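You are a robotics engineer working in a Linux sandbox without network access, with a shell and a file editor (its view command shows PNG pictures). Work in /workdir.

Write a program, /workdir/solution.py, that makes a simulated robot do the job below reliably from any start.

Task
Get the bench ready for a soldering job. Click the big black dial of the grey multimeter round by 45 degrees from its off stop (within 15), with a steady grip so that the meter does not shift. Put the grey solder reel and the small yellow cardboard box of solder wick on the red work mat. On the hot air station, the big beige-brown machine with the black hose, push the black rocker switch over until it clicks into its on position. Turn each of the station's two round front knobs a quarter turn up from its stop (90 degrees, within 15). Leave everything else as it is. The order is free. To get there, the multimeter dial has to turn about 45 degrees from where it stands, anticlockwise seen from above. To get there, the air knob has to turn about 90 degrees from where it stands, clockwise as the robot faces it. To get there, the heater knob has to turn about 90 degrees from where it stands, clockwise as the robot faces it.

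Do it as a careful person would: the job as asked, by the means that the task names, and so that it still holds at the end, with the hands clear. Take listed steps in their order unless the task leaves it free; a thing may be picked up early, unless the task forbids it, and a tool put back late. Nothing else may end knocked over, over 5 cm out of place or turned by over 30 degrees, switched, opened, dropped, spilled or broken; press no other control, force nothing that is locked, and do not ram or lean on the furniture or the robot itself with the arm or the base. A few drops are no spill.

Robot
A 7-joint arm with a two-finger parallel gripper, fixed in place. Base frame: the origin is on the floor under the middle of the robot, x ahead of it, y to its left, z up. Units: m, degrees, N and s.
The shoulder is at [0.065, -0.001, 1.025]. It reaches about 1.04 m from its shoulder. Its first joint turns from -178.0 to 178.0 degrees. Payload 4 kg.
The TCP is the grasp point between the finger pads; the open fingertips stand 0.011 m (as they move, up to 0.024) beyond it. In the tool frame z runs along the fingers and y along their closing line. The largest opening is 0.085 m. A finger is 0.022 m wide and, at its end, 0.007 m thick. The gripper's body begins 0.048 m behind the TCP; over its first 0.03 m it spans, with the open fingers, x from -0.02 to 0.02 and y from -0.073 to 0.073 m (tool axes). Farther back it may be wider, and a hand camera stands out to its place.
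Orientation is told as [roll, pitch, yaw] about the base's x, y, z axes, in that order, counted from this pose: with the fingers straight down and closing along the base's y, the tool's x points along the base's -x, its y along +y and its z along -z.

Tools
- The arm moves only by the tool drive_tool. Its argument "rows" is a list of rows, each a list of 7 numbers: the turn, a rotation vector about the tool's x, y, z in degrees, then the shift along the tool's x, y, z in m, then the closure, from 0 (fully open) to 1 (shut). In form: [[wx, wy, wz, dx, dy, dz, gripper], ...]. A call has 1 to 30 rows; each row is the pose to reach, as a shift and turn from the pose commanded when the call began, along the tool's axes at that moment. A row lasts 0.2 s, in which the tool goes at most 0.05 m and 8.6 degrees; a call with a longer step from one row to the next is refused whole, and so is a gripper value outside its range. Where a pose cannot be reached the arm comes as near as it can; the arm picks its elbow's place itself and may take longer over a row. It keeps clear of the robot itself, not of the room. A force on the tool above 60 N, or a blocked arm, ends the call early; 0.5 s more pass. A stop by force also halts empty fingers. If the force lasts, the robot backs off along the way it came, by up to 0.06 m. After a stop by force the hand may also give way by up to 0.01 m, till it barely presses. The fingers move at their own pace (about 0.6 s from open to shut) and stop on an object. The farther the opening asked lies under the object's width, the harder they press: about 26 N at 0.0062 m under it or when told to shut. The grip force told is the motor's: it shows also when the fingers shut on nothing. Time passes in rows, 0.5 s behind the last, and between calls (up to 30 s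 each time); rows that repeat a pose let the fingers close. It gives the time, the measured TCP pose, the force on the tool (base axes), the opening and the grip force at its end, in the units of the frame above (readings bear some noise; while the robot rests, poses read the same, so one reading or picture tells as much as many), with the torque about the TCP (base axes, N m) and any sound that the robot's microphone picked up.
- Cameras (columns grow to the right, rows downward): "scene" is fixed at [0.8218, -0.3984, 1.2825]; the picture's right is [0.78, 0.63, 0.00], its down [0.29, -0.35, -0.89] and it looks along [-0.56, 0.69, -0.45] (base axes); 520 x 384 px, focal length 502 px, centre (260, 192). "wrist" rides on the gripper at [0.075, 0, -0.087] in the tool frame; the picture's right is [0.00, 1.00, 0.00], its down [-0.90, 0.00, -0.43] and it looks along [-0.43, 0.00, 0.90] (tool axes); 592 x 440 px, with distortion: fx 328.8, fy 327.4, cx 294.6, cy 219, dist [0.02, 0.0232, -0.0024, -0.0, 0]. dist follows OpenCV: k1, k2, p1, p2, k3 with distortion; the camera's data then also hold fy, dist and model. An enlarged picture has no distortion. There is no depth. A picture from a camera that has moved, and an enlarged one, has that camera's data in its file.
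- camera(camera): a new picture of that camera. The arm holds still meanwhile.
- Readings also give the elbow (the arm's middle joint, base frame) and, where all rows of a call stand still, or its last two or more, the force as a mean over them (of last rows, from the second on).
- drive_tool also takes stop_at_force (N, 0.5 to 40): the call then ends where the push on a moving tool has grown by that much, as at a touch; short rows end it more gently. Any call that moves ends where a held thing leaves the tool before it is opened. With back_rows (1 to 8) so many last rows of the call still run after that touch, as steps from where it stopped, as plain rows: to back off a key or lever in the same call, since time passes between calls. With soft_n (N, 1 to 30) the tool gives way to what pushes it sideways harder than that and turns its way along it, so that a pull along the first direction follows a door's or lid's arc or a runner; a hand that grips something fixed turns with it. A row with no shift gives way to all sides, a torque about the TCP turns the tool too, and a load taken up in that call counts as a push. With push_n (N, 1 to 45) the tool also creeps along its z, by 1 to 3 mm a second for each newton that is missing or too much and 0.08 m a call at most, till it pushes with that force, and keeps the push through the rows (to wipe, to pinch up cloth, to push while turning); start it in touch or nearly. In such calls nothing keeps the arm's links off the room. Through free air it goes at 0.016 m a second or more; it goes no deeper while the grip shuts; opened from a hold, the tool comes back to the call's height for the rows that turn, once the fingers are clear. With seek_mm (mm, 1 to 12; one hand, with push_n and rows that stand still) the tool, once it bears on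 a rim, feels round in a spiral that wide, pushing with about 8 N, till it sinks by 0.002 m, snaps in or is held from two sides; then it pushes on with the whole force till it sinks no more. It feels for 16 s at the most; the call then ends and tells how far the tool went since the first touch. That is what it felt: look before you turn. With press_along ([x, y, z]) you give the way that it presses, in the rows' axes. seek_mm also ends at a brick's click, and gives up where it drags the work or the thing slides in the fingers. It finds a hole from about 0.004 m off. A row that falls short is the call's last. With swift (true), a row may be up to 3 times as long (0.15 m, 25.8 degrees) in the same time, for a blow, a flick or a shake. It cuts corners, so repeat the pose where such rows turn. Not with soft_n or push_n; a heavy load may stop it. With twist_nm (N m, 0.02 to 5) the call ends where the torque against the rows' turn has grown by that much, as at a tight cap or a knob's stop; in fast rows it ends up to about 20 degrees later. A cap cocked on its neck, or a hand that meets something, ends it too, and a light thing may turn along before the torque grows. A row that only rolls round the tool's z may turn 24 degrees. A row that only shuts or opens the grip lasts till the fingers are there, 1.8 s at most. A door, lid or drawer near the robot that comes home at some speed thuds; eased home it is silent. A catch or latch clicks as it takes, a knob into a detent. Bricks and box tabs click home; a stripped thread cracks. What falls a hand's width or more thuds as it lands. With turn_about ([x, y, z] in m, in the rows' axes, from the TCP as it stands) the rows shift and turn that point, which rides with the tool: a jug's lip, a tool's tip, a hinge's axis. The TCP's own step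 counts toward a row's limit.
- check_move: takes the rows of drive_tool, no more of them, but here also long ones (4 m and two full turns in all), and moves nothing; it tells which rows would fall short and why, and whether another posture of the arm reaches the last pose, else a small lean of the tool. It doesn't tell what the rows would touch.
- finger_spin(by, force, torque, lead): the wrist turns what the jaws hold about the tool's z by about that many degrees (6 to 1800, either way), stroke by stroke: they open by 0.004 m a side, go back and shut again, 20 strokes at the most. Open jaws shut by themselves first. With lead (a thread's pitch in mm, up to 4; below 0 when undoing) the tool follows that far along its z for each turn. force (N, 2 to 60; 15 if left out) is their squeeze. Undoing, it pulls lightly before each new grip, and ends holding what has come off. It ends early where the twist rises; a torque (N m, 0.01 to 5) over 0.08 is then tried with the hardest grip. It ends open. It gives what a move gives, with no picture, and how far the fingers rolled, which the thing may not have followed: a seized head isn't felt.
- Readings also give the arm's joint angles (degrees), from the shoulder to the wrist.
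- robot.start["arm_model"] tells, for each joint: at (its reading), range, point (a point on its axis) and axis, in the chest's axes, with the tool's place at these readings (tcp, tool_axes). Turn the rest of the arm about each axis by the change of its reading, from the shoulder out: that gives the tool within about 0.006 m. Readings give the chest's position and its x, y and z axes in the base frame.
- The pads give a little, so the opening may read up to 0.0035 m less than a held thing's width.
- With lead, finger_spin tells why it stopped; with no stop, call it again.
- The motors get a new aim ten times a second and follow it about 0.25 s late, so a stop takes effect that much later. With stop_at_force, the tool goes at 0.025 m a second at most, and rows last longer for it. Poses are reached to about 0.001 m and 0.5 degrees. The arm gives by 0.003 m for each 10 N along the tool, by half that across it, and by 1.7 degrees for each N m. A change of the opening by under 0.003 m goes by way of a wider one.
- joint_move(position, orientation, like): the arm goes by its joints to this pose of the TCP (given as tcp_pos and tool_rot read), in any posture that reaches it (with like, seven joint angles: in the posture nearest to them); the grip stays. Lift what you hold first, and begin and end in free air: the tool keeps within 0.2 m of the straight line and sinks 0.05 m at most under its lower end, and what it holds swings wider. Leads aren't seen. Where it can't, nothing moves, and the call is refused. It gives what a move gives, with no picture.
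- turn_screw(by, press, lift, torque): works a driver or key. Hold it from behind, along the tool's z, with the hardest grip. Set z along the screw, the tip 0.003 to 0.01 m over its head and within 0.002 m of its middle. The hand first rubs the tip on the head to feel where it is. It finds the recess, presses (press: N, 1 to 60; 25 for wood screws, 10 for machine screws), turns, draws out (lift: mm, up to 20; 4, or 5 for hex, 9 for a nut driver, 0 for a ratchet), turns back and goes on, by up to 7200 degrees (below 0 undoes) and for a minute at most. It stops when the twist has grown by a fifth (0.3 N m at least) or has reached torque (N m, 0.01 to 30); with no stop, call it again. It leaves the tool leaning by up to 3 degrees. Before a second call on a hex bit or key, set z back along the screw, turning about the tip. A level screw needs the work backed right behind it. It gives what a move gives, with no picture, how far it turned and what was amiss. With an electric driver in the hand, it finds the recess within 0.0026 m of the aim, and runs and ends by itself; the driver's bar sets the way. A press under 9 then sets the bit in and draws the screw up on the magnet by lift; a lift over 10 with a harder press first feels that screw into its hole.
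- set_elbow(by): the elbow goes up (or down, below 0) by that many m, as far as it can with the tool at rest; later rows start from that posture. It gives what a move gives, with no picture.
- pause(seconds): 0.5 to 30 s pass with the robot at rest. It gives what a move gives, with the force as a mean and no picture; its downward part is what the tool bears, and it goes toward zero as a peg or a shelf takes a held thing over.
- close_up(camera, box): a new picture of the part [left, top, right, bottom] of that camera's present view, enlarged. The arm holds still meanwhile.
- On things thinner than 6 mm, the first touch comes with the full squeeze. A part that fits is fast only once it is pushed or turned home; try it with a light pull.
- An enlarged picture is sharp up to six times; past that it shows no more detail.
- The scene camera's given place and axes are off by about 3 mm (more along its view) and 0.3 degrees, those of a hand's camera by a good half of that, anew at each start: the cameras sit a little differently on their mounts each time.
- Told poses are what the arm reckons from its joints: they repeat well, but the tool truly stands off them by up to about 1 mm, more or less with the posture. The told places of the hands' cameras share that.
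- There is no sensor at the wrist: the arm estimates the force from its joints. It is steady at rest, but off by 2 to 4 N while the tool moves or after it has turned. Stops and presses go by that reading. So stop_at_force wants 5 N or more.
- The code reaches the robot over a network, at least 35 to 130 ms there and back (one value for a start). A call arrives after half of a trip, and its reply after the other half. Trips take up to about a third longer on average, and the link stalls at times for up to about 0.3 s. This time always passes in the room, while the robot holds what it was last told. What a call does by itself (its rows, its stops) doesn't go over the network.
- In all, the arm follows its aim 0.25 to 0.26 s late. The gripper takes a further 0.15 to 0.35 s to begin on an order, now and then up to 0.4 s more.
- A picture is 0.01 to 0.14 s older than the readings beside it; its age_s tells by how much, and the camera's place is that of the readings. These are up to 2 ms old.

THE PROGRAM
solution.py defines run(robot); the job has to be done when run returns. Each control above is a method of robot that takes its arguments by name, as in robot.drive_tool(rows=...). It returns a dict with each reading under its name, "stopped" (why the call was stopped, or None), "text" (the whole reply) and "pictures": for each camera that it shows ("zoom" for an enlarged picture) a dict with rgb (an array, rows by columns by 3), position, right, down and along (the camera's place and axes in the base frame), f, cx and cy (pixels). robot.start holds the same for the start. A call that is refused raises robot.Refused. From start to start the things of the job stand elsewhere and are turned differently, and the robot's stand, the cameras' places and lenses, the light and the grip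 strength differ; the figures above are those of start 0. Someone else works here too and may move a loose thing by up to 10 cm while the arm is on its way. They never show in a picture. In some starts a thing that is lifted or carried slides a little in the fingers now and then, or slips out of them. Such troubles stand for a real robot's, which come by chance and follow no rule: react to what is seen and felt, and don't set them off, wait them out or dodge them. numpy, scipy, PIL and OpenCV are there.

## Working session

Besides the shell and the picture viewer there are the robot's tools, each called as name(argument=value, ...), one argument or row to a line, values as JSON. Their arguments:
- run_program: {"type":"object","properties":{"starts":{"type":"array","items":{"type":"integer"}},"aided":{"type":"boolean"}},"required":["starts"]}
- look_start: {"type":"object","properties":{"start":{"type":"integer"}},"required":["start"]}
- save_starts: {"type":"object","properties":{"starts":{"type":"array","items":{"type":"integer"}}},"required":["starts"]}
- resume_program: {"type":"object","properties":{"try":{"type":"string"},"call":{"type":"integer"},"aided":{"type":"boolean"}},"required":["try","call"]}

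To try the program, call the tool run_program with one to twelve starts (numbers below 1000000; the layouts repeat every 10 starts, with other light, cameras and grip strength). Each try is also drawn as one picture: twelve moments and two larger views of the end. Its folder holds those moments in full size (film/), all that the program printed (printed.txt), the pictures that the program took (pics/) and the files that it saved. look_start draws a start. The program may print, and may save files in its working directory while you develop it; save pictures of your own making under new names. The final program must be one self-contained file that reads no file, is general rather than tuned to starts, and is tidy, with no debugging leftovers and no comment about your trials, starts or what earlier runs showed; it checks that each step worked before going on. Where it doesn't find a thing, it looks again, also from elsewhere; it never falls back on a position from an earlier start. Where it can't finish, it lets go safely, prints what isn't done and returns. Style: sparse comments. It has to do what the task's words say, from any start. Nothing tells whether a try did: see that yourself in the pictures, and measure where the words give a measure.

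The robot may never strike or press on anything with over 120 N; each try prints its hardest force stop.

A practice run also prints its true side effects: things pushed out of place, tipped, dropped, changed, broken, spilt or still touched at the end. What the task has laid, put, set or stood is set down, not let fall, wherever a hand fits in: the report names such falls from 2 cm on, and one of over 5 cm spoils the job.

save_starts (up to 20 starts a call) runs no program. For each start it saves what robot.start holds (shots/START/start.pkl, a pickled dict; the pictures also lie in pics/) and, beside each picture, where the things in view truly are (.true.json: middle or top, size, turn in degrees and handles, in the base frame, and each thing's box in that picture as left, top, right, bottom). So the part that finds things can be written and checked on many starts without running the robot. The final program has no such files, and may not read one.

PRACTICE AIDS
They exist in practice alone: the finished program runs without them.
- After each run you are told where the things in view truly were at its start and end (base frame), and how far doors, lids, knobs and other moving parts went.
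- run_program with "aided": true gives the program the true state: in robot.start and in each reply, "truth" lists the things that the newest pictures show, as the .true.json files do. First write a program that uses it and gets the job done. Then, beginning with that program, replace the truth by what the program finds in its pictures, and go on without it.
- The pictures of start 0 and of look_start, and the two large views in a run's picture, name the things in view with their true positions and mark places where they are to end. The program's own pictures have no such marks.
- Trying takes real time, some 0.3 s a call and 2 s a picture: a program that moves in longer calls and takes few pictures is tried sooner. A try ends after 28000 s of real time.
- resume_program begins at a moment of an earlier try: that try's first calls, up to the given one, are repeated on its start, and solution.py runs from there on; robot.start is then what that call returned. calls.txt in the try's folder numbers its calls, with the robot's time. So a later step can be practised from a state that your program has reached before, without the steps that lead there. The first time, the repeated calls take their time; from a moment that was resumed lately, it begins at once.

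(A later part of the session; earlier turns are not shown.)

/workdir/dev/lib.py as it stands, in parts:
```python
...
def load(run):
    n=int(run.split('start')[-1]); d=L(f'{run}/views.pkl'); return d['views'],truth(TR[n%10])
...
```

run_program(
  starts=[21310,22421,23532,24643,25754],
)

```text
start 21310: the program ran to its end; ended at 311 s after 168 calls; force stops 0; side effects: none; picture: runs/017_start21310/film.png
truly, at the start (base frame, m): multimeter dial middle [0.577, 0.047, 0.801], turned to 0.0 degrees (shut 0.0, open 225.0); solder reel middle [0.19, 0.438, 0.778], turned -17.0 degrees; red work mat top [0.396, 0.242, 0.762], turned -45.0 degrees; yellow solder wick box middle [0.303, 0.424, 0.769], turned 94.0 degrees; hot air station power switch middle [0.443, 0.586, 0.843], turned to -11.0 degrees (shut -11.0, open 11.0); air knob middle [0.402, 0.617, 0.784], turned to 0.0 degrees (shut 0.0, open 240.0); heater knob middle [0.443, 0.582, 0.784], turned to 0.0 degrees (shut 0.0, open 240.0); dark blue phone middle [0.632, 0.22, 0.903], turned -75.0 degrees; glue tube cap middle [0.501, 0.097, 0.772], turned -126.0 degrees; blue-grey rag middle [0.5, 0.213, 0.775], its own corners [[0.433, 0.263, 0.774], [0.517, 0.137, 0.778], [0.576, 0.162, 0.769], [0.469, 0.294, 0.77]], 86% lying open; red rubber work mat middle [0.427, 0.265, 0.761], turned -45.0 degrees; black test lead middle [0.512, 0.001, 0.787]; screen glue tube middle [0.54, 0.151, 0.771], turned -126.0 degrees; multimeter hold button middle [0.586, 0.081, 0.799], slid to -0.0 (shut 0.0, open 0.002); looped white cable middle [0.522, 0.231, 0.771]; black test probe middle [0.574, 0.11, 0.769], turned -136.0 degrees
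truly, at the end (base frame, m): multimeter dial middle [0.576, 0.046, 0.801], turned to 44.7 degrees (shut 0.0, open 225.0); solder reel middle [0.36, 0.29, 0.78], turned -46.0 degrees; red work mat top [0.396, 0.242, 0.762], turned -45.0 degrees; yellow solder wick box middle [0.399, 0.219, 0.771], turned 67.0 degrees; hot air station power switch middle [0.443, 0.586, 0.844], turned to 11.0 degrees (shut -11.0, open 11.0); air knob middle [0.402, 0.617, 0.784], turned to 90.0 degrees (shut 0.0, open 240.0); heater knob middle [0.443, 0.582, 0.784], turned to 90.6 degrees (shut 0.0, open 240.0); dark blue phone middle [0.632, 0.22, 0.903], turned -75.0 degrees; blue-grey rag middle [0.5, 0.213, 0.775], its own corners [[0.433, 0.263, 0.775], [0.517, 0.137, 0.778], [0.576, 0.162, 0.769], [0.469, 0.294, 0.77]], 86% lying open; red rubber work mat middle [0.427, 0.265, 0.761], turned -45.0 degrees; looped white cable middle [0.522, 0.231, 0.771]; white phone battery middle [0.518, 0.327, 0.782], turned -119.0 degrees; flux tin middle [0.541, 0.236, 0.768], turned -45.0 degrees; glue tube cap middle [0.501, 0.097, 0.772], turned -126.0 degrees; screen glue tube middle [0.54, 0.151, 0.771], turned -126.0 degrees; red hook probe middle [0.471, 0.374, 0.768], turned -55.0 degrees
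truly, parts that move: multimeter dial turns from 0 (shut) to 225 (open) degrees: 0 at the start, 0 to 44.9 on the way, 44.7 at the end; hot air station power switch turns from -11 (shut) to 11 (open) degrees: -11 at the start, -11 to 11 on the way, 11 at the end; air knob turns from 0 (shut) to 240 (open) degrees: 0 at the start, 0 to 90 on the way, 90 at the end; heater knob turns from 0 (shut) to 240 (open) degrees: 0 at the start, 0 to 90.6 on the way, 90.6 at the end; multimeter hold button slides from 0 (shut) to 2 (open) mm: -0 at the start, -0 to -0 on the way, -0 at the end; multimeter light button slides from 0 (shut) to 2 (open) mm: -0 at the start, -0 to -0 on the way, -0 at the end; left mouse button turns from 0 (shut) to 1 (open) degrees: -0 at the start, -0 to -0 on the way, -0 at the end; right mouse button turns from 0 (shut) to 1 (open) degrees: -0 at the start, -0 to -0 on the way, -0 at the end
all done

start 22421: the program ran to its end; ended at 352 s after 168 calls; force stops 0; side effects: none; picture: runs/017_start22421/film.png
truly, at the start (base frame, m): multimeter dial middle [0.683, 0.011, 0.801], turned to 0.0 degrees (shut 0.0, open 225.0); solder reel middle [0.347, 0.452, 0.778], turned -48.0 degrees; red work mat top [0.502, 0.206, 0.762], turned -45.0 degrees; yellow solder wick box middle [0.321, 0.361, 0.769], turned 9.0 degrees; hot air station power switch middle [0.549, 0.551, 0.843], turned to -11.0 degrees (shut -11.0, open 11.0); air knob middle [0.508, 0.582, 0.784], turned to 0.0 degrees (shut 0.0, open 240.0); heater knob middle [0.549, 0.547, 0.784], turned to 0.0 degrees (shut 0.0, open 240.0); black test lead middle [0.618, -0.034, 0.787]
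truly, at the end (base frame, m): multimeter dial middle [0.683, 0.012, 0.801], turned to 44.7 degrees (shut 0.0, open 225.0); solder reel middle [0.463, 0.257, 0.78], turned -73.0 degrees; red work mat top [0.502, 0.206, 0.762], turned -45.0 degrees; yellow solder wick box middle [0.502, 0.186, 0.771], turned -23.0 degrees; hot air station power switch middle [0.55, 0.55, 0.844], turned to 11.0 degrees (shut -11.0, open 11.0); air knob middle [0.509, 0.582, 0.784], turned to 89.7 degrees (shut 0.0, open 240.0); heater knob middle [0.549, 0.547, 0.784], turned to 90.7 degrees (shut 0.0, open 240.0); dark blue phone middle [0.738, 0.185, 0.903], turned -75.0 degrees; red rubber work mat middle [0.533, 0.23, 0.761], turned -45.0 degrees; blue-grey rag middle [0.606, 0.177, 0.775], its own corners [[0.539, 0.227, 0.774], [0.623, 0.102, 0.778], [0.682, 0.127, 0.769], [0.575, 0.259, 0.77]], 86% lying open; looped white cable middle [0.628, 0.196, 0.771]; white phone battery middle [0.624, 0.291, 0.782], turned -119.0 degrees; flux tin middle [0.647, 0.2, 0.768], turned -45.0 degrees; glue tube cap middle [0.607, 0.062, 0.772], turned -126.0 degrees; screen glue tube middle [0.646, 0.116, 0.771], turned -126.0 degrees; red hook probe middle [0.577, 0.339, 0.768], turned -55.0 degrees
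truly, parts that move: multimeter dial turns from 0 (shut) to 225 (open) degrees: 0 at the start, 0 to 44.8 on the way, 44.7 at the end; hot air station power switch turns from -11 (shut) to 11 (open) degrees: -11 at the start, -11 to 11 on the way, 11 at the end; air knob turns from 0 (shut) to 240 (open) degrees: 0 at the start, 0 to 89.7 on the way, 89.7 at the end; heater knob turns from 0 (shut) to 240 (open) degrees: 0 at the start, 0 to 90.7 on the way, 90.7 at the end; multimeter hold button slides from 0 (shut) to 2 (open) mm: -0 at the start, -0 to -0 on the way, -0 at the end; battery connector turns from 0 (shut) to 70 (open) degrees: 40 at the start, 40 to 40 on the way, 40 at the end; multimeter light button slides from 0 (shut) to 2 (open) mm: -0 at the start, -0 to -0 on the way, -0 at the end; left mouse button turns from 0 (shut) to 1 (open) degrees: -0 at the start, -0 to -0 on the way, -0 at the end
all done

start 23532: the program ran to its end; ended at 282 s after 170 calls; force stops 0; side effects: none; picture: runs/017_start23532/film.png
truly, at the start (base frame, m): multimeter dial middle [0.612, 0.011, 0.801], turned to 0.0 degrees (shut 0.0, open 225.0); solder reel middle [0.27, 0.365, 0.778], turned 12.0 degrees; red work mat top [0.432, 0.206, 0.762], turned -45.0 degrees; yellow solder wick box middle [0.208, 0.39, 0.769], turned -37.0 degrees; hot air station power switch middle [0.479, 0.551, 0.843], turned to -11.0 degrees (shut -11.0, open 11.0); air knob middle [0.438, 0.582, 0.784], turned to 0.0 degrees (shut 0.0, open 240.0); heater knob middle [0.478, 0.547, 0.784], turned to 0.0 degrees (shut 0.0, open 240.0); black test lead middle [0.548, -0.034, 0.787]; glue tube cap middle [0.537, 0.062, 0.772], turned -126.0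 degrees; dark blue phone middle [0.668, 0.185, 0.903], turned -75.0 degrees; multimeter hold button middle [0.621, 0.045, 0.799], slid to -0.0 (shut 0.0, open 0.002); blue-grey rag middle [0.535, 0.177, 0.775], its own corners [[0.469, 0.227, 0.774], [0.552, 0.102, 0.778], [0.611, 0.126, 0.769], [0.504, 0.259, 0.77]], 86% lying open; screen glue tube middle [0.575, 0.116, 0.771], turned -126.0 degrees; black test probe middle [0.61, 0.074, 0.769], turned -136.0 degrees; multimeter middle [0.617, 0.016, 0.787], turned -50.0 degrees; multimeter light button middle [0.647, 0.015, 0.799], slid to -0.0 (shut 0.0, open 0.002)
truly, at the end (base frame, m): multimeter dial middle [0.612, 0.011, 0.801], turned to 44.9 degrees (shut 0.0, open 225.0); solder reel middle [0.439, 0.184, 0.78], turned -22.0 degrees; red work mat top [0.432, 0.206, 0.762], turned -45.0 degrees; yellow solder wick box middle [0.402, 0.257, 0.771], turned -69.0 degrees; hot air station power switch middle [0.479, 0.55, 0.844], turned to 11.0 degrees (shut -11.0, open 11.0); air knob middle [0.438, 0.582, 0.784], turned to 89.5 degrees (shut 0.0, open 240.0); heater knob middle [0.478, 0.547, 0.784], turned to 91.1 degrees (shut 0.0, open 240.0); dark blue phone middle [0.668, 0.185, 0.903], turned -75.0 degrees; blue-grey rag middle [0.535, 0.177, 0.775], its own corners [[0.469, 0.227, 0.775], [0.552, 0.102, 0.778], [0.611, 0.127, 0.769], [0.504, 0.259, 0.77]], 86% lying open; red rubber work mat middle [0.462, 0.229, 0.761], turned -45.0 degrees; looped white cable middle [0.557, 0.196, 0.771]; white phone battery middle [0.553, 0.291, 0.782], turned -119.0 degrees; flux tin middle [0.576, 0.2, 0.768], turned -45.0 degrees; glue tube cap middle [0.537, 0.062, 0.772], turned -126.0 degrees; screen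 glue tube middle [0.575, 0.116, 0.771], turned -126.0 degrees; phone stand middle [0.671, 0.186, 0.835], turned -75.0 degrees
truly, parts that move: multimeter dial turns from 0 (shut) to 225 (open) degrees: 0 at the start, 0 to 44.9 on the way, 44.9 at the end; hot air station power switch turns from -11 (shut) to 11 (open) degrees: -11 at the start, -11 to 11 on the way, 11 at the end; air knob turns from 0 (shut) to 240 (open) degrees: 0 at the start, 0 to 89.7 on the way, 89.5 at the end; heater knob turns from 0 (shut) to 240 (open) degrees: 0 at the start, 0 to 91.1 on the way, 91.1 at the end; multimeter hold button slides from 0 (shut) to 2 (open) mm: -0 at the start, -0 to -0 on the way, -0 at the end; multimeter light button slides from 0 (shut) to 2 (open) mm: -0 at the start, -0 to -0 on the way, -0 at the end; left mouse button turns from 0 (shut) to 1 (open) degrees: -0 at the start, -0 to -0 on the way, -0 at the end; mouse wheel turns from 0 (shut) to 360 (open) degrees: 0 at the start, 0 to 0 on the way, 0 at the end
all done

start 24643: the program ran to its end; ended at 323 s after 168 calls; force stops 0; side effects: none; picture: runs/017_start24643/film.png
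truly, at the start (base frame, m): multimeter dial middle [0.612, -0.06, 0.801], turned to 0.0 degrees (shut 0.0, open 225.0); solder reel middle [0.266, 0.253, 0.778], turned 91.0 degrees; red work mat top [0.432, 0.136, 0.762], turned -45.0 degrees; yellow solder wick box middle [0.18, 0.339, 0.769], turned 18.0 degrees; hot air station power switch middle [0.479, 0.48, 0.843], turned to -11.0 degrees (shut -11.0, open 11.0); air knob middle [0.438, 0.511, 0.784], turned to 0.0 degrees (shut 0.0, open 240.0); heater knob middle [0.478, 0.476, 0.784], turned to 0.0 degrees (shut 0.0, open 240.0); hot air gun middle [0.341, 0.601, 0.885], turned -131.0 degrees; old grey cable middle [0.291, 0.443, 0.763]; cut-off black phone plug middle [0.296, 0.455, 0.763], turned -28.0 degrees; steel shim middle [0.311, 0.406, 0.761], turned -44.0 degrees; black USB plug middle [0.324, 0.413, 0.765], turned 100.0 degrees; hot air hose middle [0.252, 0.5, 0.751]
truly, at the end (base frame, m): multimeter dial middle [0.611, -0.059, 0.801], turned to 44.7 degrees (shut 0.0, open 225.0); solder reel middle [0.436, 0.113, 0.78], turned 57.0 degrees; red work mat top [0.432, 0.136, 0.762], turned -45.0 degrees; yellow solder wick box middle [0.4, 0.185, 0.771], turned -25.0 degrees; hot air station power switch middle [0.479, 0.479, 0.844], turned to 11.0 degrees (shut -11.0, open 11.0); air knob middle [0.438, 0.511, 0.784], turned to 92.5 degrees (shut 0.0, open 240.0); heater knob middle [0.478, 0.476, 0.784], turned to 91.5 degrees (shut 0.0, open 240.0); dark blue phone middle [0.668, 0.114, 0.903], turned -75.0 degrees; blue-grey rag middle [0.535, 0.106, 0.775], its own corners [[0.469, 0.156, 0.775], [0.552, 0.031, 0.778], [0.611, 0.056, 0.769], [0.504, 0.188, 0.77]], 86% lying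 open; red rubber work mat middle [0.463, 0.159, 0.761], turned -45.0 degrees; looped white cable middle [0.557, 0.125, 0.771]; white phone battery middle [0.553, 0.22, 0.782], turned -119.0 degrees; flux tin middle [0.576, 0.129, 0.768], turned -45.0 degrees; glue tube cap middle [0.537, -0.009, 0.772], turned -126.0 degrees; screen glue tube middle [0.575, 0.045, 0.771], turned -126.0 degrees; phone stand middle [0.671, 0.115, 0.835], turned -75.0 degrees
truly, parts that move: multimeter dial turns from 0 (shut) to 225 (open) degrees: 0 at the start, 0 to 44.8 on the way, 44.7 at the end; hot air station power switch turns from -11 (shut) to 11 (open) degrees: -11 at the start, -11 to 11 on the way, 11 at the end; air knob turns from 0 (shut) to 240 (open) degrees: 0 at the start, 0 to 92.5 on the way, 92.5 at the end; heater knob turns from 0 (shut) to 240 (open) degrees: 0 at the start, 0 to 91.5 on the way, 91.5 at the end; multimeter hold button slides from 0 (shut) to 2 (open) mm: -0 at the start, -0 to -0 on the way, -0 at the end; multimeter light button slides from 0 (shut) to 2 (open) mm: -0 at the start, -0 to -0 on the way, -0 at the end; battery connector turns from 0 (shut) to 70 (open) degrees: 40 at the start, 40 to 40 on the way, 40 at the end; left mouse button turns from 0 (shut) to 1 (open) degrees: -0 at the start, -0 to -0 on the way, -0 at the end
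all done

start 25754: the program ran to its end; ended at 312 s after 170 calls; force stops 0; side effects: none; picture: runs/017_start25754/film.png
truly, at the start (base frame, m): multimeter dial middle [0.612, -0.059, 0.801], turned to 0.0 degrees (shut 0.0, open 225.0); solder reel middle [0.261, 0.33, 0.778], turned -129.0 degrees; red work mat top [0.432, 0.136, 0.762], turned -45.0 degrees; yellow solder wick box middle [0.317, 0.273, 0.769], turned -36.0 degrees; hot air station power switch middle [0.479, 0.48, 0.843], turned to -11.0 degrees (shut -11.0, open 11.0); air knob middle [0.438, 0.511, 0.784], turned to 0.0 degrees (shut 0.0, open 240.0); heater knob middle [0.478, 0.476, 0.784], turned to 0.0 degrees (shut 0.0, open 240.0); hot air gun middle [0.34, 0.601, 0.885], turned -131.0 degrees; steel shim middle [0.311, 0.406, 0.761], turned -44.0 degrees; black USB plug middle [0.324, 0.413, 0.765], turned 100.0 degrees; old grey cable middle [0.291, 0.443, 0.763]; cut-off black phone plug middle [0.295, 0.455, 0.763], turned -28.0 degrees; heat tape roll middle [0.344, 0.43, 0.766], turned -45.0 degrees; black spares box middle [0.372, 0.395, 0.768], turned -85.0 degrees; short black cable middle [0.324, 0.48, 0.762]; hot air hose middle [0.252, 0.5, 0.751]
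truly, at the end (base frame, m): multimeter dial middle [0.612, -0.06, 0.801], turned to 45.2 degrees (shut 0.0, open 225.0); solder reel middle [0.396, 0.188, 0.78], turned -162.0 degrees; red work mat top [0.432, 0.136, 0.762], turned -45.0 degrees; yellow solder wick box middle [0.436, 0.118, 0.771], turned -66.0 degrees; hot air station power switch middle [0.479, 0.48, 0.844], turned to 11.0 degrees (shut -11.0, open 11.0); air knob middle [0.438, 0.511, 0.784], turned to 90.5 degrees (shut 0.0, open 240.0); heater knob middle [0.478, 0.476, 0.784], turned to 91.6 degrees (shut 0.0, open 240.0); dark blue phone middle [0.668, 0.114, 0.903], turned -75.0 degrees; blue-grey rag middle [0.535, 0.107, 0.775], its own corners [[0.469, 0.157, 0.774], [0.552, 0.031, 0.778], [0.611, 0.056, 0.769], [0.504, 0.188, 0.77]], 86% lying open; red rubber work mat middle [0.463, 0.159, 0.761], turned -45.0 degrees; looped white cable middle [0.557, 0.125, 0.771]; white phone battery middle [0.553, 0.221, 0.782], turned -119.0 degrees; flux tin middle [0.576, 0.129, 0.768], turned -45.0 degrees; glue tube cap middle [0.537, -0.009, 0.772], turned -126.0 degrees; screen glue tube middle [0.575, 0.045, 0.771], turned -126.0 degrees; red hook probe middle [0.506, 0.268, 0.768], turned -55.0 degrees
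truly, parts that move: multimeter dial turns from 0 (shut) to 225 (open) degrees: 0 at the start, 0 to 45.3 on the way, 45.2 at the end; hot air station power switch turns from -11 (shut) to 11 (open) degrees: -11 at the start, -11 to 11 on the way, 11 at the end; air knob turns from 0 (shut) to 240 (open) degrees: 0 at the start, 0 to 90.5 on the way, 90.5 at the end; heater knob turns from 0 (shut) to 240 (open) degrees: 0 at the start, 0 to 91.7 on the way, 91.6 at the end; multimeter hold button slides from 0 (shut) to 2 (open) mm: -0 at the start, -0 to -0 on the way, -0 at the end; multimeter light button slides from 0 (shut) to 2 (open) mm: -0 at the start, -0 to -0 on the way, -0 at the end; battery connector turns from 0 (shut) to 70 (open) degrees: 40 at the start, 40 to 40 on the way, 40 at the end; left mouse button turns from 0 (shut) to 1 (open) degrees: -0 at the start, -0 to -0 on the way, -0 at the end
all done
```

```bash
cd /workdir && md5sum solution.py && ls runs | tail -8 && for d in runs/017_*; do echo "== $d"; cat $d/printed.txt; done
```

```text
154b69da8db382909b3c740c7611c296  solution.py
015_start14069
015_start9625
016_start14069
017_start21310
017_start22421
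017_start23532
017_start24643
017_start25754
== runs/017_start21310
all done
== runs/017_start22421
all done
== runs/017_start23532
all done
== runs/017_start24643
all done
== runs/017_start25754
all done
```

run_program(
  starts=[26865,27976,29087,30198,31209],
)

```text
start 26865: the program ran to its end; ended at 314 s after 169 calls; force stops 0; side effects: none; picture: runs/018_start26865/film.png
truly, at the start (base frame, m): multimeter dial middle [0.612, 0.011, 0.801], turned to 0.0 degrees (shut 0.0, open 225.0); solder reel middle [0.24, 0.427, 0.778], turned 130.0 degrees; red work mat top [0.432, 0.206, 0.762], turned -45.0 degrees; yellow solder wick box middle [0.165, 0.4, 0.769], turned -153.0 degrees; hot air station power switch middle [0.479, 0.551, 0.843], turned to -11.0 degrees (shut -11.0, open 11.0); air knob middle [0.438, 0.582, 0.784], turned to 0.0 degrees (shut 0.0, open 240.0); heater knob middle [0.478, 0.547, 0.784], turned to 0.0 degrees (shut 0.0, open 240.0); black test lead middle [0.548, -0.034, 0.787]; dark blue phone middle [0.668, 0.185, 0.903], turned -75.0 degrees; glue tube cap middle [0.537, 0.062, 0.772], turned -126.0 degrees; multimeter hold button middle [0.621, 0.045, 0.799], slid to -0.0 (shut 0.0, open 0.002); multimeter light button middle [0.647, 0.015, 0.799], slid to -0.0 (shut 0.0, open 0.002); multimeter middle [0.617, 0.016, 0.787], turned -50.0 degrees; screen glue tube middle [0.575, 0.116, 0.771], turned -126.0 degrees; black test probe middle [0.61, 0.074, 0.769], turned -136.0 degrees; blue-grey rag middle [0.535, 0.177, 0.775], its own corners [[0.469, 0.227, 0.774], [0.552, 0.102, 0.778], [0.611, 0.126, 0.769], [0.504, 0.259, 0.77]], 86% lying open
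truly, at the end (base frame, m): multimeter dial middle [0.613, 0.01, 0.801], turned to 44.7 degrees (shut 0.0, open 225.0); solder reel middle [0.439, 0.186, 0.78], turned 89.0 degrees; red work mat top [0.432, 0.206, 0.762], turned -45.0 degrees; yellow solder wick box middle [0.4, 0.259, 0.771], turned 169.0 degrees; hot air station power switch middle [0.479, 0.55, 0.844], turned to 11.0 degrees (shut -11.0, open 11.0); air knob middle [0.438, 0.582, 0.784], turned to 91.0 degrees (shut 0.0, open 240.0); heater knob middle [0.478, 0.547, 0.784], turned to 91.2 degrees (shut 0.0, open 240.0); dark blue phone middle [0.668, 0.185, 0.903], turned -75.0 degrees; blue-grey rag middle [0.535, 0.177, 0.775], its own corners [[0.469, 0.227, 0.774], [0.552, 0.102, 0.778], [0.611, 0.126, 0.769], [0.504, 0.259, 0.77]], 86% lying open; red rubber work mat middle [0.462, 0.229, 0.761], turned -45.0 degrees; looped white cable middle [0.557, 0.196, 0.771]; white phone battery middle [0.553, 0.291, 0.782], turned -119.0 degrees; flux tin middle [0.576, 0.2, 0.768], turned -45.0 degrees; glue tube cap middle [0.537, 0.062, 0.772], turned -126.0 degrees; screen glue tube middle [0.575, 0.116, 0.771], turned -126.0 degrees; phone stand middle [0.671, 0.186, 0.835], turned -75.0 degrees
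truly, parts that move: multimeter dial turns from 0 (shut) to 225 (open) degrees: 0 at the start, 0 to 44.7 on the way, 44.7 at the end; hot air station power switch turns from -11 (shut) to 11 (open) degrees: -11 at the start, -11 to 11 on the way, 11 at the end; air knob turns from 0 (shut) to 240 (open) degrees: 0 at the start, 0 to 91 on the way, 91 at the end; heater knob turns from 0 (shut) to 240 (open) degrees: 0 at the start, 0 to 91.2 on the way, 91.2 at the end; multimeter hold button slides from 0 (shut) to 2 (open) mm: -0 at the start, -0 to -0 on the way, -0 at the end; multimeter light button slides from 0 (shut) to 2 (open) mm: -0 at the start, -0 to -0 on the way, -0 at the end; left mouse button turns from 0 (shut) to 1 (open) degrees: -0 at the start, -0 to -0 on the way, -0 at the end; mouse wheel turns from 0 (shut) to 360 (open) degrees: 0 at the start, 0 to 0 on the way, 0 at the end
all done

start 27976: the program ran to its end; ended at 310 s after 169 calls; force stops 0; side effects: none; picture: runs/018_start27976/film.png
truly, at the start (base frame, m): multimeter dial middle [0.577, 0.047, 0.801], turned to 0.0 degrees (shut 0.0, open 225.0); solder reel middle [0.3, 0.426, 0.778], turned 38.0 degrees; red work mat top [0.396, 0.242, 0.762], turned -45.0 degrees; yellow solder wick box middle [0.219, 0.403, 0.769], turned -21.0 degrees; hot air station power switch middle [0.443, 0.586, 0.843], turned to -11.0 degrees (shut -11.0, open 11.0); air knob middle [0.402, 0.617, 0.784], turned to 0.0 degrees (shut 0.0, open 240.0); heater knob middle [0.443, 0.582, 0.784], turned to 0.0 degrees (shut 0.0, open 240.0); dark blue phone middle [0.632, 0.22, 0.903], turned -75.0 degrees; blue-grey rag middle [0.5, 0.213, 0.775], its own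 corners [[0.433, 0.263, 0.774], [0.517, 0.137, 0.778], [0.576, 0.162, 0.769], [0.469, 0.294, 0.77]], 86% lying open; red rubber work mat middle [0.427, 0.265, 0.761], turned -45.0 degrees; looped white cable middle [0.522, 0.231, 0.771]; glue tube cap middle [0.501, 0.097, 0.772], turned -126.0 degrees; screen glue tube middle [0.54, 0.151, 0.771], turned -126.0 degrees; flux tin middle [0.541, 0.236, 0.768], turned -45.0 degrees; white phone battery middle [0.518, 0.327, 0.782], turned -119.0 degrees; multimeter hold button middle [0.586, 0.081, 0.799], slid to -0.0 (shut 0.0, open 0.002)
truly, at the end (base frame, m): multimeter dial middle [0.577, 0.046, 0.801], turned to 44.9 degrees (shut 0.0, open 225.0); solder reel middle [0.404, 0.222, 0.78], turned 11.0 degrees; red work mat top [0.396, 0.242, 0.762], turned -45.0 degrees; yellow solder wick box middle [0.364, 0.29, 0.771], turned -46.0 degrees; hot air station power switch middle [0.443, 0.586, 0.844], turned to 11.0 degrees (shut -11.0, open 11.0); air knob middle [0.402, 0.617, 0.784], turned to 89.9 degrees (shut 0.0, open 240.0); heater knob middle [0.443, 0.582, 0.784], turned to 90.8 degrees (shut 0.0, open 240.0); dark blue phone middle [0.632, 0.22, 0.903], turned -75.0 degrees; blue-grey rag middle [0.5, 0.213, 0.775], its own corners [[0.433, 0.263, 0.775], [0.517, 0.137, 0.778], [0.576, 0.162, 0.769], [0.469, 0.294, 0.77]], 86% lying open; red rubber work mat middle [0.427, 0.265, 0.761], turned -45.0 degrees; looped white cable middle [0.522, 0.231, 0.771]; white phone battery middle [0.518, 0.327, 0.782], turned -119.0 degrees; flux tin middle [0.541, 0.236, 0.768], turned -45.0 degrees; glue tube cap middle [0.501, 0.097, 0.772], turned -126.0 degrees; screen glue tube middle [0.54, 0.151, 0.771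], turned -126.0 degrees; phone stand middle [0.636, 0.221, 0.835], turned -75.0 degrees
truly, parts that move: multimeter dial turns from 0 (shut) to 225 (open) degrees: 0 at the start, 0 to 44.9 on the way, 44.9 at the end; hot air station power switch turns from -11 (shut) to 11 (open) degrees: -11 at the start, -11 to 11 on the way, 11 at the end; air knob turns from 0 (shut) to 240 (open) degrees: 0 at the start, 0 to 90 on the way, 89.9 at the end; heater knob turns from 0 (shut) to 240 (open) degrees: 0 at the start, 0 to 90.8 on the way, 90.8 at the end; multimeter hold button slides from 0 (shut) to 2 (open) mm: -0 at the start, -0 to -0 on the way, -0 at the end; multimeter light button slides from 0 (shut) to 2 (open) mm: -0 at the start, -0 to -0 on the way, -0 at the end; left mouse button turns from 0 (shut) to 1 (open) degrees: -0 at the start, -0 to -0 on the way, -0 at the end; right mouse button turns from 0 (shut) to 1 (open) degrees: -0 at the start, -0 to -0 on the way, -0 at the end
all done

start 29087: the program ran to its end; ended at 277 s after 168 calls; force stops 0; side effects: none; picture: runs/018_start29087/film.png
truly, at the start (base frame, m): multimeter dial middle [0.612, 0.011, 0.801], turned to 0.0 degrees (shut 0.0, open 225.0); solder reel middle [0.257, 0.306, 0.778], turned -153.0 degrees; red work mat top [0.432, 0.206, 0.762], turned -45.0 degrees; yellow solder wick box middle [0.189, 0.381, 0.769], turned 21.0 degrees; hot air station power switch middle [0.479, 0.551, 0.843], turned to -11.0 degrees (shut -11.0, open 11.0); air knob middle [0.438, 0.582, 0.784], turned to 0.0 degrees (shut 0.0, open 240.0); heater knob middle [0.478, 0.547, 0.784], turned to 0.0 degrees (shut 0.0, open 240.0); dark blue phone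 middle [0.668, 0.185, 0.903], turned -75.0 degrees; blue-grey rag middle [0.535, 0.177, 0.775], its own corners [[0.469, 0.227, 0.774], [0.552, 0.102, 0.778], [0.611, 0.126, 0.769], [0.504, 0.259, 0.77]], 86% lying open; phone stand middle [0.671, 0.186, 0.835], turned -75.0 degrees; looped white cable middle [0.557, 0.196, 0.771]; flux tin middle [0.576, 0.2, 0.768], turned -45.0 degrees; white phone battery middle [0.553, 0.291, 0.782], turned -119.0 degrees; red needle pick middle [0.606, 0.22, 0.77], turned -100.0 degrees; screen glue tube middle [0.575, 0.116, 0.771], turned -126.0 degrees; red rubber work mat middle [0.462, 0.229, 0.761], turned -45.0 degrees
truly, at the end (base frame, m): multimeter dial middle [0.612, 0.011, 0.801], turned to 44.7 degrees (shut 0.0, open 225.0); solder reel middle [0.434, 0.184, 0.78], turned 180.0 degrees; red work mat top [0.432, 0.206, 0.762], turned -45.0 degrees; yellow solder wick box middle [0.397, 0.254, 0.771], turned -14.0 degrees; hot air station power switch middle [0.479, 0.55, 0.844], turned to 11.0 degrees (shut -11.0, open 11.0); air knob middle [0.438, 0.582, 0.784], turned to 91.8 degrees (shut 0.0, open 240.0); heater knob middle [0.478, 0.547, 0.784], turned to 91.3 degrees (shut 0.0, open 240.0); dark blue phone middle [0.668, 0.185, 0.903], turned -75.0 degrees; blue-grey rag middle [0.535, 0.177, 0.775], its own corners [[0.469, 0.227, 0.774], [0.552, 0.102, 0.778], [0.611, 0.127, 0.769], [0.504, 0.259, 0.77]], 86% lying open; red rubber work mat middle [0.462, 0.229, 0.761], turned -45.0 degrees; looped white cable middle [0.557, 0.196, 0.771]; white phone battery middle [0.553, 0.291, 0.782], turned -119.0 degrees; flux tin middle [0.576, 0.2, 0.768], turned -45.0 degrees; glue tube cap middle [0.537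, 0.062, 0.772], turned -126.0 degrees; screen glue tube middle [0.575, 0.116, 0.771], turned -126.0 degrees; red hook probe middle [0.506, 0.339, 0.768], turned -55.0 degrees
truly, parts that move: multimeter dial turns from 0 (shut) to 225 (open) degrees: 0 at the start, 0 to 44.9 on the way, 44.7 at the end; hot air station power switch turns from -11 (shut) to 11 (open) degrees: -11 at the start, -11 to 11 on the way, 11 at the end; air knob turns from 0 (shut) to 240 (open) degrees: 0 at the start, 0 to 91.8 on the way, 91.8 at the end; heater knob turns from 0 (shut) to 240 (open) degrees: 0 at the start, 0 to 91.5 on the way, 91.3 at the end; multimeter hold button slides from 0 (shut) to 2 (open) mm: -0 at the start, -0 to -0 on the way, -0 at the end; multimeter light button slides from 0 (shut) to 2 (open) mm: -0 at the start, -0 to -0 on the way, -0 at the end; left mouse button turns from 0 (shut) to 1 (open) degrees: -0 at the start, -0 to -0 on the way, -0 at the end; mouse wheel turns from 0 (shut) to 360 (open) degrees: 0 at the start, 0 to 0 on the way, 0 at the end
all done

start 30198: the program ran to its end; ended at 273 s after 168 calls; force stops 0; side effects: none; picture: runs/018_start30198/film.png
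truly, at the start (base frame, m): multimeter dial middle [0.541, 0.011, 0.801], turned to 0.0 degrees (shut 0.0, open 225.0); solder reel middle [0.153, 0.32, 0.778], turned 138.0 degrees; red work mat top [0.361, 0.206, 0.762], turned -45.0 degrees; yellow solder wick box middle [0.197, 0.366, 0.769], turned -44.0 degrees; hot air station power switch middle [0.408, 0.551, 0.843], turned to -11.0 degrees (shut -11.0, open 11.0); air knob middle [0.367, 0.582, 0.784], turned to 0.0 degrees (shut 0.0, open 240.0); heater knob middle [0.407, 0.547, 0.784], turned to 0.0 degrees (shut 0.0, open 240.0); red rubber work mat middle [0.392, 0.229, 0.761], turned -45.0 degrees; black spares box middle [0.302, 0.465, 0.768], turned -85.0 degrees; black USB plug middle [0.253, 0.484, 0.765], turned 100.0 degrees; steel shim middle [0.24, 0.477, 0.761], turned -44.0 degrees; red hook probe middle [0.436, 0.339, 0.768], turned -55.0 degrees; red tape liner middle [0.41, 0.388, 0.762], turned -114.0 degrees; thin blue wire middle [0.385, 0.452, 0.773]; heat tape roll middle [0.273, 0.501, 0.766], turned -45.0 degrees; white phone battery middle [0.482, 0.291, 0.782], turned -119.0 degrees
truly, at the end (base frame, m): multimeter dial middle [0.541, 0.011, 0.801], turned to 44.9 degrees (shut 0.0, open 225.0); solder reel middle [0.324, 0.255, 0.78], turned 109.0 degrees; red work mat top [0.361, 0.206, 0.762], turned -45.0 degrees; yellow solder wick box middle [0.362, 0.185, 0.771], turned -82.0 degrees; hot air station power switch middle [0.408, 0.55, 0.844], turned to 11.0 degrees (shut -11.0, open 11.0); air knob middle [0.367, 0.582, 0.784], turned to 89.9 degrees (shut 0.0, open 240.0); heater knob middle [0.407, 0.547, 0.784], turned to 89.7 degrees (shut 0.0, open 240.0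); dark blue phone middle [0.597, 0.185, 0.903], turned -75.0 degrees; blue-grey rag middle [0.464, 0.177, 0.775], its own corners [[0.398, 0.227, 0.775], [0.481, 0.102, 0.778], [0.54, 0.126, 0.769], [0.433, 0.259, 0.77]], 86% lying open; red rubber work mat middle [0.392, 0.229, 0.761], turned -45.0 degrees; looped white cable middle [0.487, 0.196, 0.771]; white phone battery middle [0.482, 0.291, 0.782], turned -119.0 degrees; flux tin middle [0.505, 0.2, 0.768], turned -45.0 degrees; glue tube cap middle [0.466, 0.062, 0.772], turned -126.0 degrees; screen glue tube middle [0.504, 0.116, 0.771], turned -126.0 degrees; red hook probe middle [0.436, 0.339, 0.768], turned -55.0 degrees
truly, parts that move: multimeter dial turns from 0 (shut) to 225 (open) degrees: 0 at the start, 0 to 44.9 on the way, 44.9 at the end; hot air station power switch turns from -11 (shut) to 11 (open) degrees: -11 at the start, -11 to 11 on the way, 11 at the end; air knob turns from 0 (shut) to 240 (open) degrees: 0 at the start, 0 to 90 on the way, 89.9 at the end; heater knob turns from 0 (shut) to 240 (open) degrees: 0 at the start, 0 to 89.7 on the way, 89.7 at the end; multimeter hold button slides from 0 (shut) to 2 (open) mm: -0 at the start, -0 to -0 on the way, -0 at the end; multimeter light button slides from 0 (shut) to 2 (open) mm: -0 at the start, -0 to -0 on the way, -0 at the end; left mouse button turns from 0 (shut) to 1 (open) degrees: -0 at the start, -0 to -0 on the way, -0 at the end; right mouse button turns from 0 (shut) to 1 (open) degrees: -0 at the start, -0 to -0 on the way, -0 at the end
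all done

start 31209: the program ran to its end; ended at 318 s after 180 calls; force stops 0; side effects: none; picture: runs/018_start31209/film.png
truly, at the start (base frame, m): multimeter dial middle [0.612, -0.059, 0.801], turned to 0.0 degrees (shut 0.0, open 225.0); solder reel middle [0.223, 0.342, 0.778], turned -127.0 degrees; red work mat top [0.432, 0.136, 0.762], turned -45.0 degrees; yellow solder wick box middle [0.233, 0.245, 0.769], turned 30.0 degrees; hot air station power switch middle [0.479, 0.48, 0.843], turned to -11.0 degrees (shut -11.0, open 11.0); air knob middle [0.438, 0.511, 0.784], turned to 0.0 degrees (shut 0.0, open 240.0); heater knob middle [0.478, 0.476, 0.784], turned to 0.0 degrees (shut 0.0, open 240.0); dark blue phone middle [0.668, 0.114, 0.903], turned -75.0 degrees; black test lead middle [0.548, -0.105, 0.787]; glue tube cap middle [0.537, -0.009, 0.772], turned -126.0 degrees; multimeter hold button middle [0.621, -0.025, 0.799], slid to -0.0 (shut 0.0, open 0.002); blue-grey rag middle [0.535, 0.107, 0.775], its own corners [[0.469, 0.157, 0.774], [0.552, 0.031, 0.778], [0.611, 0.056, 0.769], [0.504, 0.188, 0.77]], 86% lying open; screen glue tube middle [0.575, 0.045, 0.771], turned -126.0 degrees; multimeter light button middle [0.647, -0.056, 0.799], slid to -0.0 (shut 0.0, open 0.002); black test probe middle [0.61, 0.004, 0.769], turned -136.0 degrees; multimeter middle [0.617, -0.055, 0.787], turned -50.0 degrees
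truly, at the end (base frame, m): multimeter dial middle [0.613, -0.06, 0.801], turned to 44.7 degrees (shut 0.0, open 225.0); solder reel middle [0.398, 0.187, 0.78], turned -163.0 degrees; red work mat top [0.432, 0.136, 0.762], turned -45.0 degrees; yellow solder wick box middle [0.433, 0.117, 0.771], turned 7.0 degrees; hot air station power switch middle [0.479, 0.48, 0.844], turned to 11.0 degrees (shut -11.0, open 11.0); air knob middle [0.438, 0.511, 0.784], turned to 90.7 degrees (shut 0.0, open 240.0); heater knob middle [0.478, 0.476, 0.784], turned to 91.2 degrees (shut 0.0, open 240.0); dark blue phone middle [0.668, 0.114, 0.903], turned -75.0 degrees; blue-grey rag middle [0.535, 0.107, 0.775], its own corners [[0.469, 0.157, 0.775], [0.552, 0.031, 0.778], [0.611, 0.056, 0.769], [0.504, 0.188, 0.77]], 86% lying open; red rubber work mat middle [0.463, 0.159, 0.761], turned -45.0 degrees; looped white cable middle [0.557, 0.125, 0.771]; white phone battery middle [0.553, 0.221, 0.782], turned -119.0 degrees; flux tin middle [0.576, 0.129, 0.768], turned -45.0 degrees; glue tube cap middle [0.537, -0.009, 0.772], turned -126.0 degrees; screen glue tube middle [0.575, 0.045, 0.771], turned -126.0 degrees; red hook probe middle [0.506, 0.268, 0.768], turned -55.0 degrees
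truly, parts that move: multimeter dial turns from 0 (shut) to 225 (open) degrees: 0 at the start, 0 to 44.7 on the way, 44.7 at the end; hot air station power switch turns from -11 (shut) to 11 (open) degrees: -11 at the start, -11 to 11 on the way, 11 at the end; air knob turns from 0 (shut) to 240 (open) degrees: 0 at the start, 0 to 90.7 on the way, 90.7 at the end; heater knob turns from 0 (shut) to 240 (open) degrees: 0 at the start, 0 to 91.2 on the way, 91.2 at the end; multimeter hold button slides from 0 (shut) to 2 (open) mm: -0 at the start, -0 to -0 on the way, -0 at the end; multimeter light button slides from 0 (shut) to 2 (open) mm: -0 at the start, -0 to -0 on the way, -0 at the end; battery connector turns from 0 (shut) to 70 (open) degrees: 40 at the start, 40 to 40 on the way, 40 at the end; left mouse button turns from 0 (shut) to 1 (open) degrees: -0 at the start, -0 to -0 on the way, -0 at the end
put_on_mat: the solder wick box is no longer where it was seen
all done
```

View /workdir/runs/018_start31209/film.png

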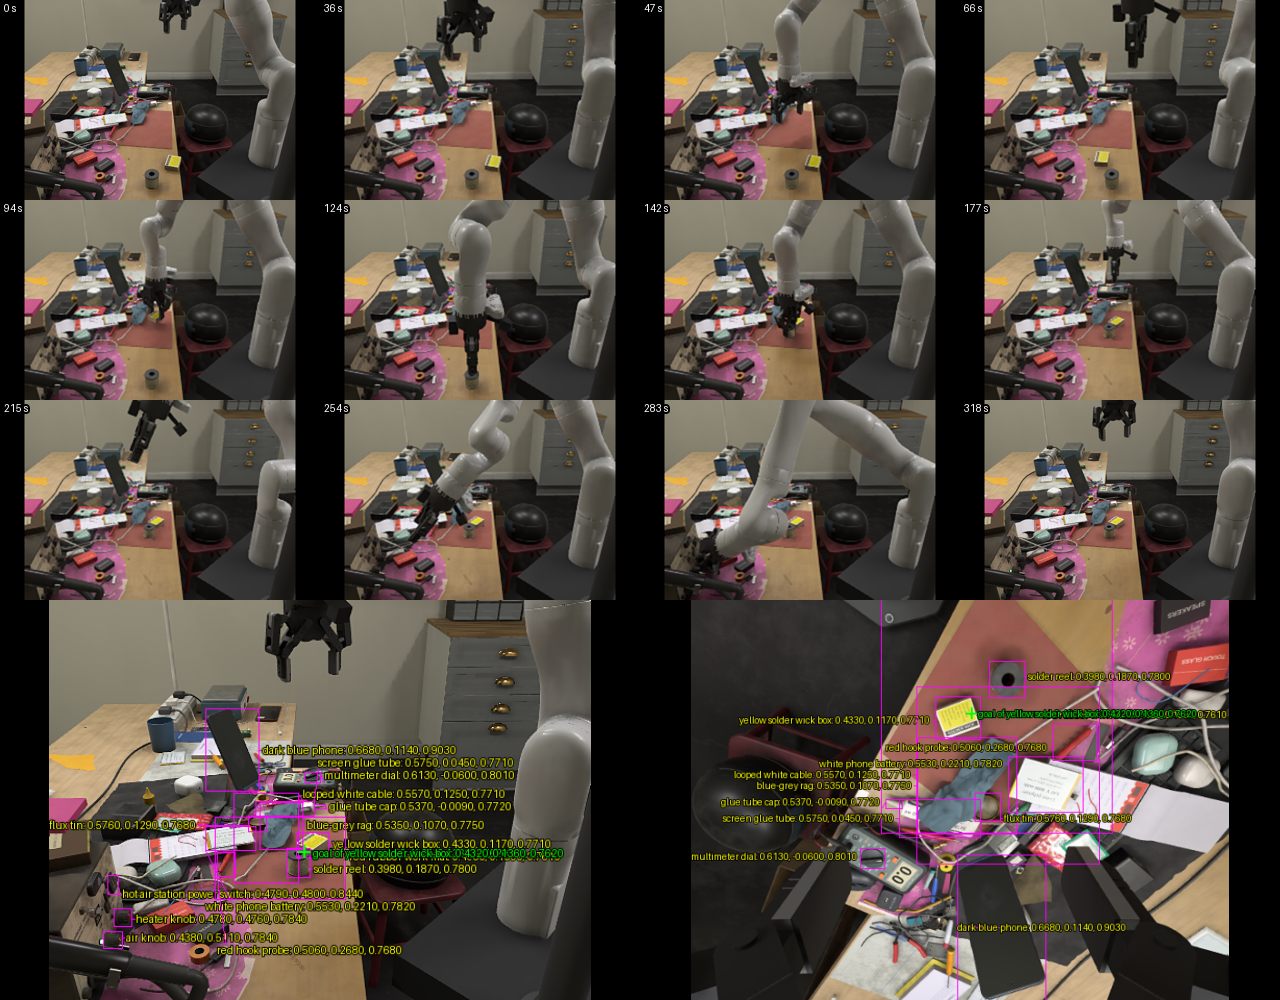

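```bash
cd /workdir && ls runs/018_start31209 runs/018_start31209/film runs/018_start31209/pics | head -120; cat runs/018_start31209/calls.txt | cut -c1-170 | head -90; grep -n "no longer where" -B32 -A30 solution.py
```

```text
runs/018_start31209:
calls.txt
film
film.png
pics
printed.txt
solution.py

runs/018_start31209/film:
00_0s.png
01_36s.png
02_47s.png
03_66s.png
04_94s.png
05_124s.png
06_142s.png
07_177s.png
08_215s.png
09_254s.png
10_283s.png
11_318s.png

runs/018_start31209/pics:
000_scene.json
000_scene.png
000_wrist.json
000_wrist.png
004_wrist.json
004_wrist.png
006_wrist.json
006_wrist.png
008_wrist.json
008_wrist.png
010_wrist.json
010_wrist.png
013_wrist.json
013_wrist.png
015_wrist.json
015_wrist.png
017_wrist.json
017_wrist.png
021_wrist.json
021_wrist.png
023_wrist.json
023_wrist.png
032_zoom.json
032_zoom.png
035_zoom.json
035_zoom.png
037_zoom.json
037_zoom.png
042_zoom.json
042_zoom.png
045_zoom.json
045_zoom.png
051_zoom.json
051_zoom.png
056_zoom.json
056_zoom.png
060_zoom.json
060_zoom.png
074_zoom.json
074_zoom.png
076_zoom.json
076_zoom.png
081_zoom.json
081_zoom.png
084_zoom.json
084_zoom.png
097_zoom.json
097_zoom.png
100_zoom.json
100_zoom.png
105_zoom.json
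105_zoom.png
107_zoom.json
107_zoom.png
119_zoom.json
119_zoom.png
121_zoom.json
121_zoom.png
126_zoom.json
126_zoom.png
128_zoom.json
128_zoom.png
130_zoom.json
130_zoom.png
133_zoom.json
133_zoom.png
157_zoom.json
157_zoom.png
160_zoom.json
160_zoom.png
188_zoom.json
188_zoom.png
191_zoom.json
191_zoom.png
200_zoom.json
200_zoom.png
206_zoom.json
206_zoom.png
208_zoom.json
208_zoom.png
1 1.3 s drive_tool
2 13.6 s joint_move
3 13.6 s camera
4 14.8 s drive_tool
5 14.8 s camera
6 16.0 s drive_tool
7 16.0 s camera
8 17.2 s drive_tool
9 17.2 s camera
10 18.8 s drive_tool
11 18.8 s camera
12 20.2 s drive_tool
13 20.3 s camera
14 21.4 s drive_tool
15 21.5 s camera
16 35.7 s joint_move
17 38.0 s drive_tool
18 38.0 s camera
19 39.6 s drive_tool
20 39.6 s camera
21 41.3 s drive_tool
22 42.3 s drive_tool
23 46.2 s drive_tool
24 47.1 s drive_tool
25 49.3 s drive_tool
26 52.1 s joint_move
27 52.1 s close_up
28 53.7 s joint_move
29 53.7 s close_up
30 54.8 s joint_move
31 54.8 s close_up
32 56.0 s joint_move
33 58.2 s drive_tool
34 59.3 s drive_tool
35 59.4 s close_up
36 60.2 s drive_tool
37 62.1 s drive_tool
38 62.2 s close_up
39 63.8 s drive_tool
40 65.9 s drive_tool
41 67.1 s drive_tool
42 68.1 s joint_move
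43 68.1 s close_up
44 81.6 s joint_move
45 83.9 s drive_tool
46 84.9 s drive_tool
47 84.9 s close_up
48 85.7 s drive_tool
49 87.5 s drive_tool
50 87.5 s close_up
51 89.2 s drive_tool
52 90.4 s drive_tool
53 93.9 s drive_tool
54 94.7 s drive_tool
55 98.6 s drive_tool
56 99.7 s drive_tool
57 101.1 s drive_tool
58 102.2 s drive_tool
59 104.3 s drive_tool
60 117.3 s joint_move
61 117.4 s close_up
62 120.8 s joint_move
63 120.8 s close_up
64 122.3 s joint_move
65 124.4 s drive_tool
66 125.7 s drive_tool
67 125.7 s close_up
68 126.5 s drive_tool
69 129.1 s drive_tool
70 129.1 s close_up
71 130.8 s drive_tool
72 132.4 s drive_tool
73 136.1 s drive_tool
74 136.9 s drive_tool
75 142.2 s drive_tool
76 143.3 s drive_tool
77 144.7 s drive_tool
78 145.6 s drive_tool
79 147.9 s drive_tool
80 149.3 s joint_move
81 149.4 s close_up
82 151.9 s joint_move
83 152.0 s close_up
84 166.9 s joint_move
85 168.7 s drive_tool
86 169.4 s drive_tool
87 169.5 s close_up
88 170.7 s drive_tool
89 170.7 s close_up
90 176.6 s drive_tool
642-        """The hand's yaw, and the thing's width there, that leave the open fingers over bare bench."""
643-        cast = self.mat.colour - features(SALMON)[1:]
644-        grounds = features([WOOD, SALMON])[:, 1:] + cast
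645-        neighbour = self.place_of(OTHER[thing.name])
646-
647-        def cost(grip):
648-            yaw, width = grip
649-            roll = abs(self.arm.wrist_roll(pose.place, yaw))
650-            pad = grid(0.016, 0.002).reshape(-1, 3) * (1, 0.75, 0) + (0, width / 2 + 0.02, 0)
651-            feet = at_height(pose.place, self.bench) + np.stack([pad, -pad]) @ about(UP, yaw).T
652-            strange = np.linalg.norm(view.sample(feet, 1)[..., None, 1:] - grounds, axis=-1).min(-1) > 0.2
653-            crowded = np.linalg.norm((feet - neighbour)[..., :2], axis=-1) < 0.033
654-            return strange.mean() + 4 * crowded.mean() + (180 - roll) / 300 + 10 * width + 10 * (roll > 165)
655-
656-        own = bearing(pose.axes[:, 0])
657-        turns = range(0, 360, 90 if len(thing.turns) > 1 else 15)
658-        return min(((own + turn, thing.size[turn % 180 == 0]) for turn in turns), key=cost)
659-
660-    def pick(self, thing, pose, view):
661-        """Takes hold of the thing, looking at it on the way; gives its width between the fingers."""
662-        arm = self.arm
663-        yaw, width = self.best_grip(thing, pose, view)
664-        arm.travel(pose.place + 0.055 * UP, pointing(yaw))
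665-        arm.grip(width + 0.026)
666-        pose = self.still_there(thing, pose, 0.006)
667-        if pose:
668-            hold = pose.place + (fingertip(width) - GRIP_DEPTH * thing.height) * UP
669-            arm.move(pose.place + 0.032 * UP)
670-            arm.feel(hold, 8)
671-            if arm.pos[2] > hold[2] + 0.004:
672-                raise Failed(f"the fingers do not get down round the {thing.name}")
673-        if not pose or not self.still_there(thing, pose, 0.005):
674:            raise Failed(f"the {thing.name} is no longer where it was seen")
675-        arm.grip(0)
676-        if abs(arm.opening - width) > 0.005:
677-            raise Failed(f"the {thing.name} is not in the fingers")
678-        return width
679-
680-    def deliver(self, thing, width):
681-        """Carries the held thing to a free spot on the mat and sets it down by touch."""
682-        arm, start, other = self.arm, self.arm.pos, OTHER[thing.name]
683-        neighbour = self.place_of(other)
684-        spot = max(self.mat.spots(), key=lambda place: apart(place, neighbour))
685-        # High enough that the thing cannot drag however far it slides in the fingers, and no higher.
686-        height = start[2] + GRIP_DEPTH * thing.height + 0.014
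687-        if min(apart(point, neighbour) for point in np.linspace(start, spot, 20)[2:]) < 0.058:
688-            height += other.height - 0.008
689-        try:
690-            arm.move(at_height(start, height), step=0.01)
691-            arm.move(at_height(spot, height), about(UP, arm.azimuth(spot) - arm.azimuth(start)) @ arm.rot, 0.015)
692-        finally:
693-            self.guesses[thing.name] = [self.guesses[thing.name][0]._replace(place=arm.pos)]
694-            arm.grip(0)
695-            for _ in range(3):
696-                if arm.opening > width / 2 and arm.pos[2] > start[2] + 0.005:
697-                    arm.feel(at_height(arm.pos, start[2] - 0.004), 6, 0.002)
698-            held = arm.opening > width / 2
699-            arm.grip(width + 0.026)
700-        if not held:
701-            raise Failed(f"the {thing.name} has slipped out")
702-        arm.move(arm.pos + 0.06 * UP, step=0.015)
703-        arm.grip(FULL_OPENING)
704-
```

```bash
cd /workdir && python3 - <<'E'
from PIL import Image, ImageDraw
import json, glob
d='runs/018_start31209/pics/'
names=['032_zoom','035_zoom','037_zoom','042_zoom','045_zoom','051_zoom','056_zoom','060_zoom']
W,H=400,300
m=Image.new('RGB',(W*4,H*2))
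for i,n in enumerate(names):
    im=Image.open(d+n+'.png').convert('RGB').resize((W,H))
    j=json.load(open(d+n+'.json'))
    print(n,{k:j[k] for k in j if k in('position','t','age_s')})
    ImageDraw.Draw(im).text((4,4),n,fill=(0,255,0))
    m.paste(im,((i%4)*W,(i//4)*H))
m.save('pics/m.png')
# end views
runs=sorted(glob.glob('runs/017_*')+glob.glob('runs/018_*'))
m=Image.new('RGB',(400*4,330*3))
for i,r in enumerate(runs):
    im=Image.open(r+'/film.png').convert('RGB')
    c=im.crop((690,600,1230,1000)).resize((400,330))
    ImageDraw.Draw(c).text((4,4),r[9:],fill=(0,255,255))
    m.paste(c,((i%4)*400,(i//4)*330))
m.save('pics/ends.png')
E
for d in runs/017_* runs/018_*; do cmp $d/solution.py solution.py && echo "$d same file: $(cat $d/printed.txt | tr '\n' '|')"; done
```

```text
032_zoom {'position': [0.1582, 0.2965, 1.1863], 'age_s': 0.03}
035_zoom {'position': [0.163, 0.2125, 1.1861], 'age_s': 0.027}
037_zoom {'position': [0.1636, 0.2126, 1.1862], 'age_s': 0.032}
042_zoom {'position': [0.1665, 0.2063, 0.9208], 'age_s': 0.035}
045_zoom {'position': [0.1668, 0.2071, 0.8723], 'age_s': 0.037}
051_zoom {'position': [0.164, 0.2135, 1.187], 'age_s': 0.036}
056_zoom {'position': [0.3622, 0.2369, 0.9202], 'age_s': 0.039}
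060_zoom {'position': [0.3637, 0.2367, 0.8734], 'age_s': 0.05}
runs/017_start21310 same file: all done|
runs/017_start22421 same file: all done|
runs/017_start23532 same file: all done|
runs/017_start24643 same file: all done|
runs/017_start25754 same file: all done|
runs/018_start26865 same file: all done|
runs/018_start27976 same file: all done|
runs/018_start29087 same file: all done|
runs/018_start30198 same file: all done|
runs/018_start31209 same file: put_on_mat: the solder wick box is no longer where it was seen|all done|
```

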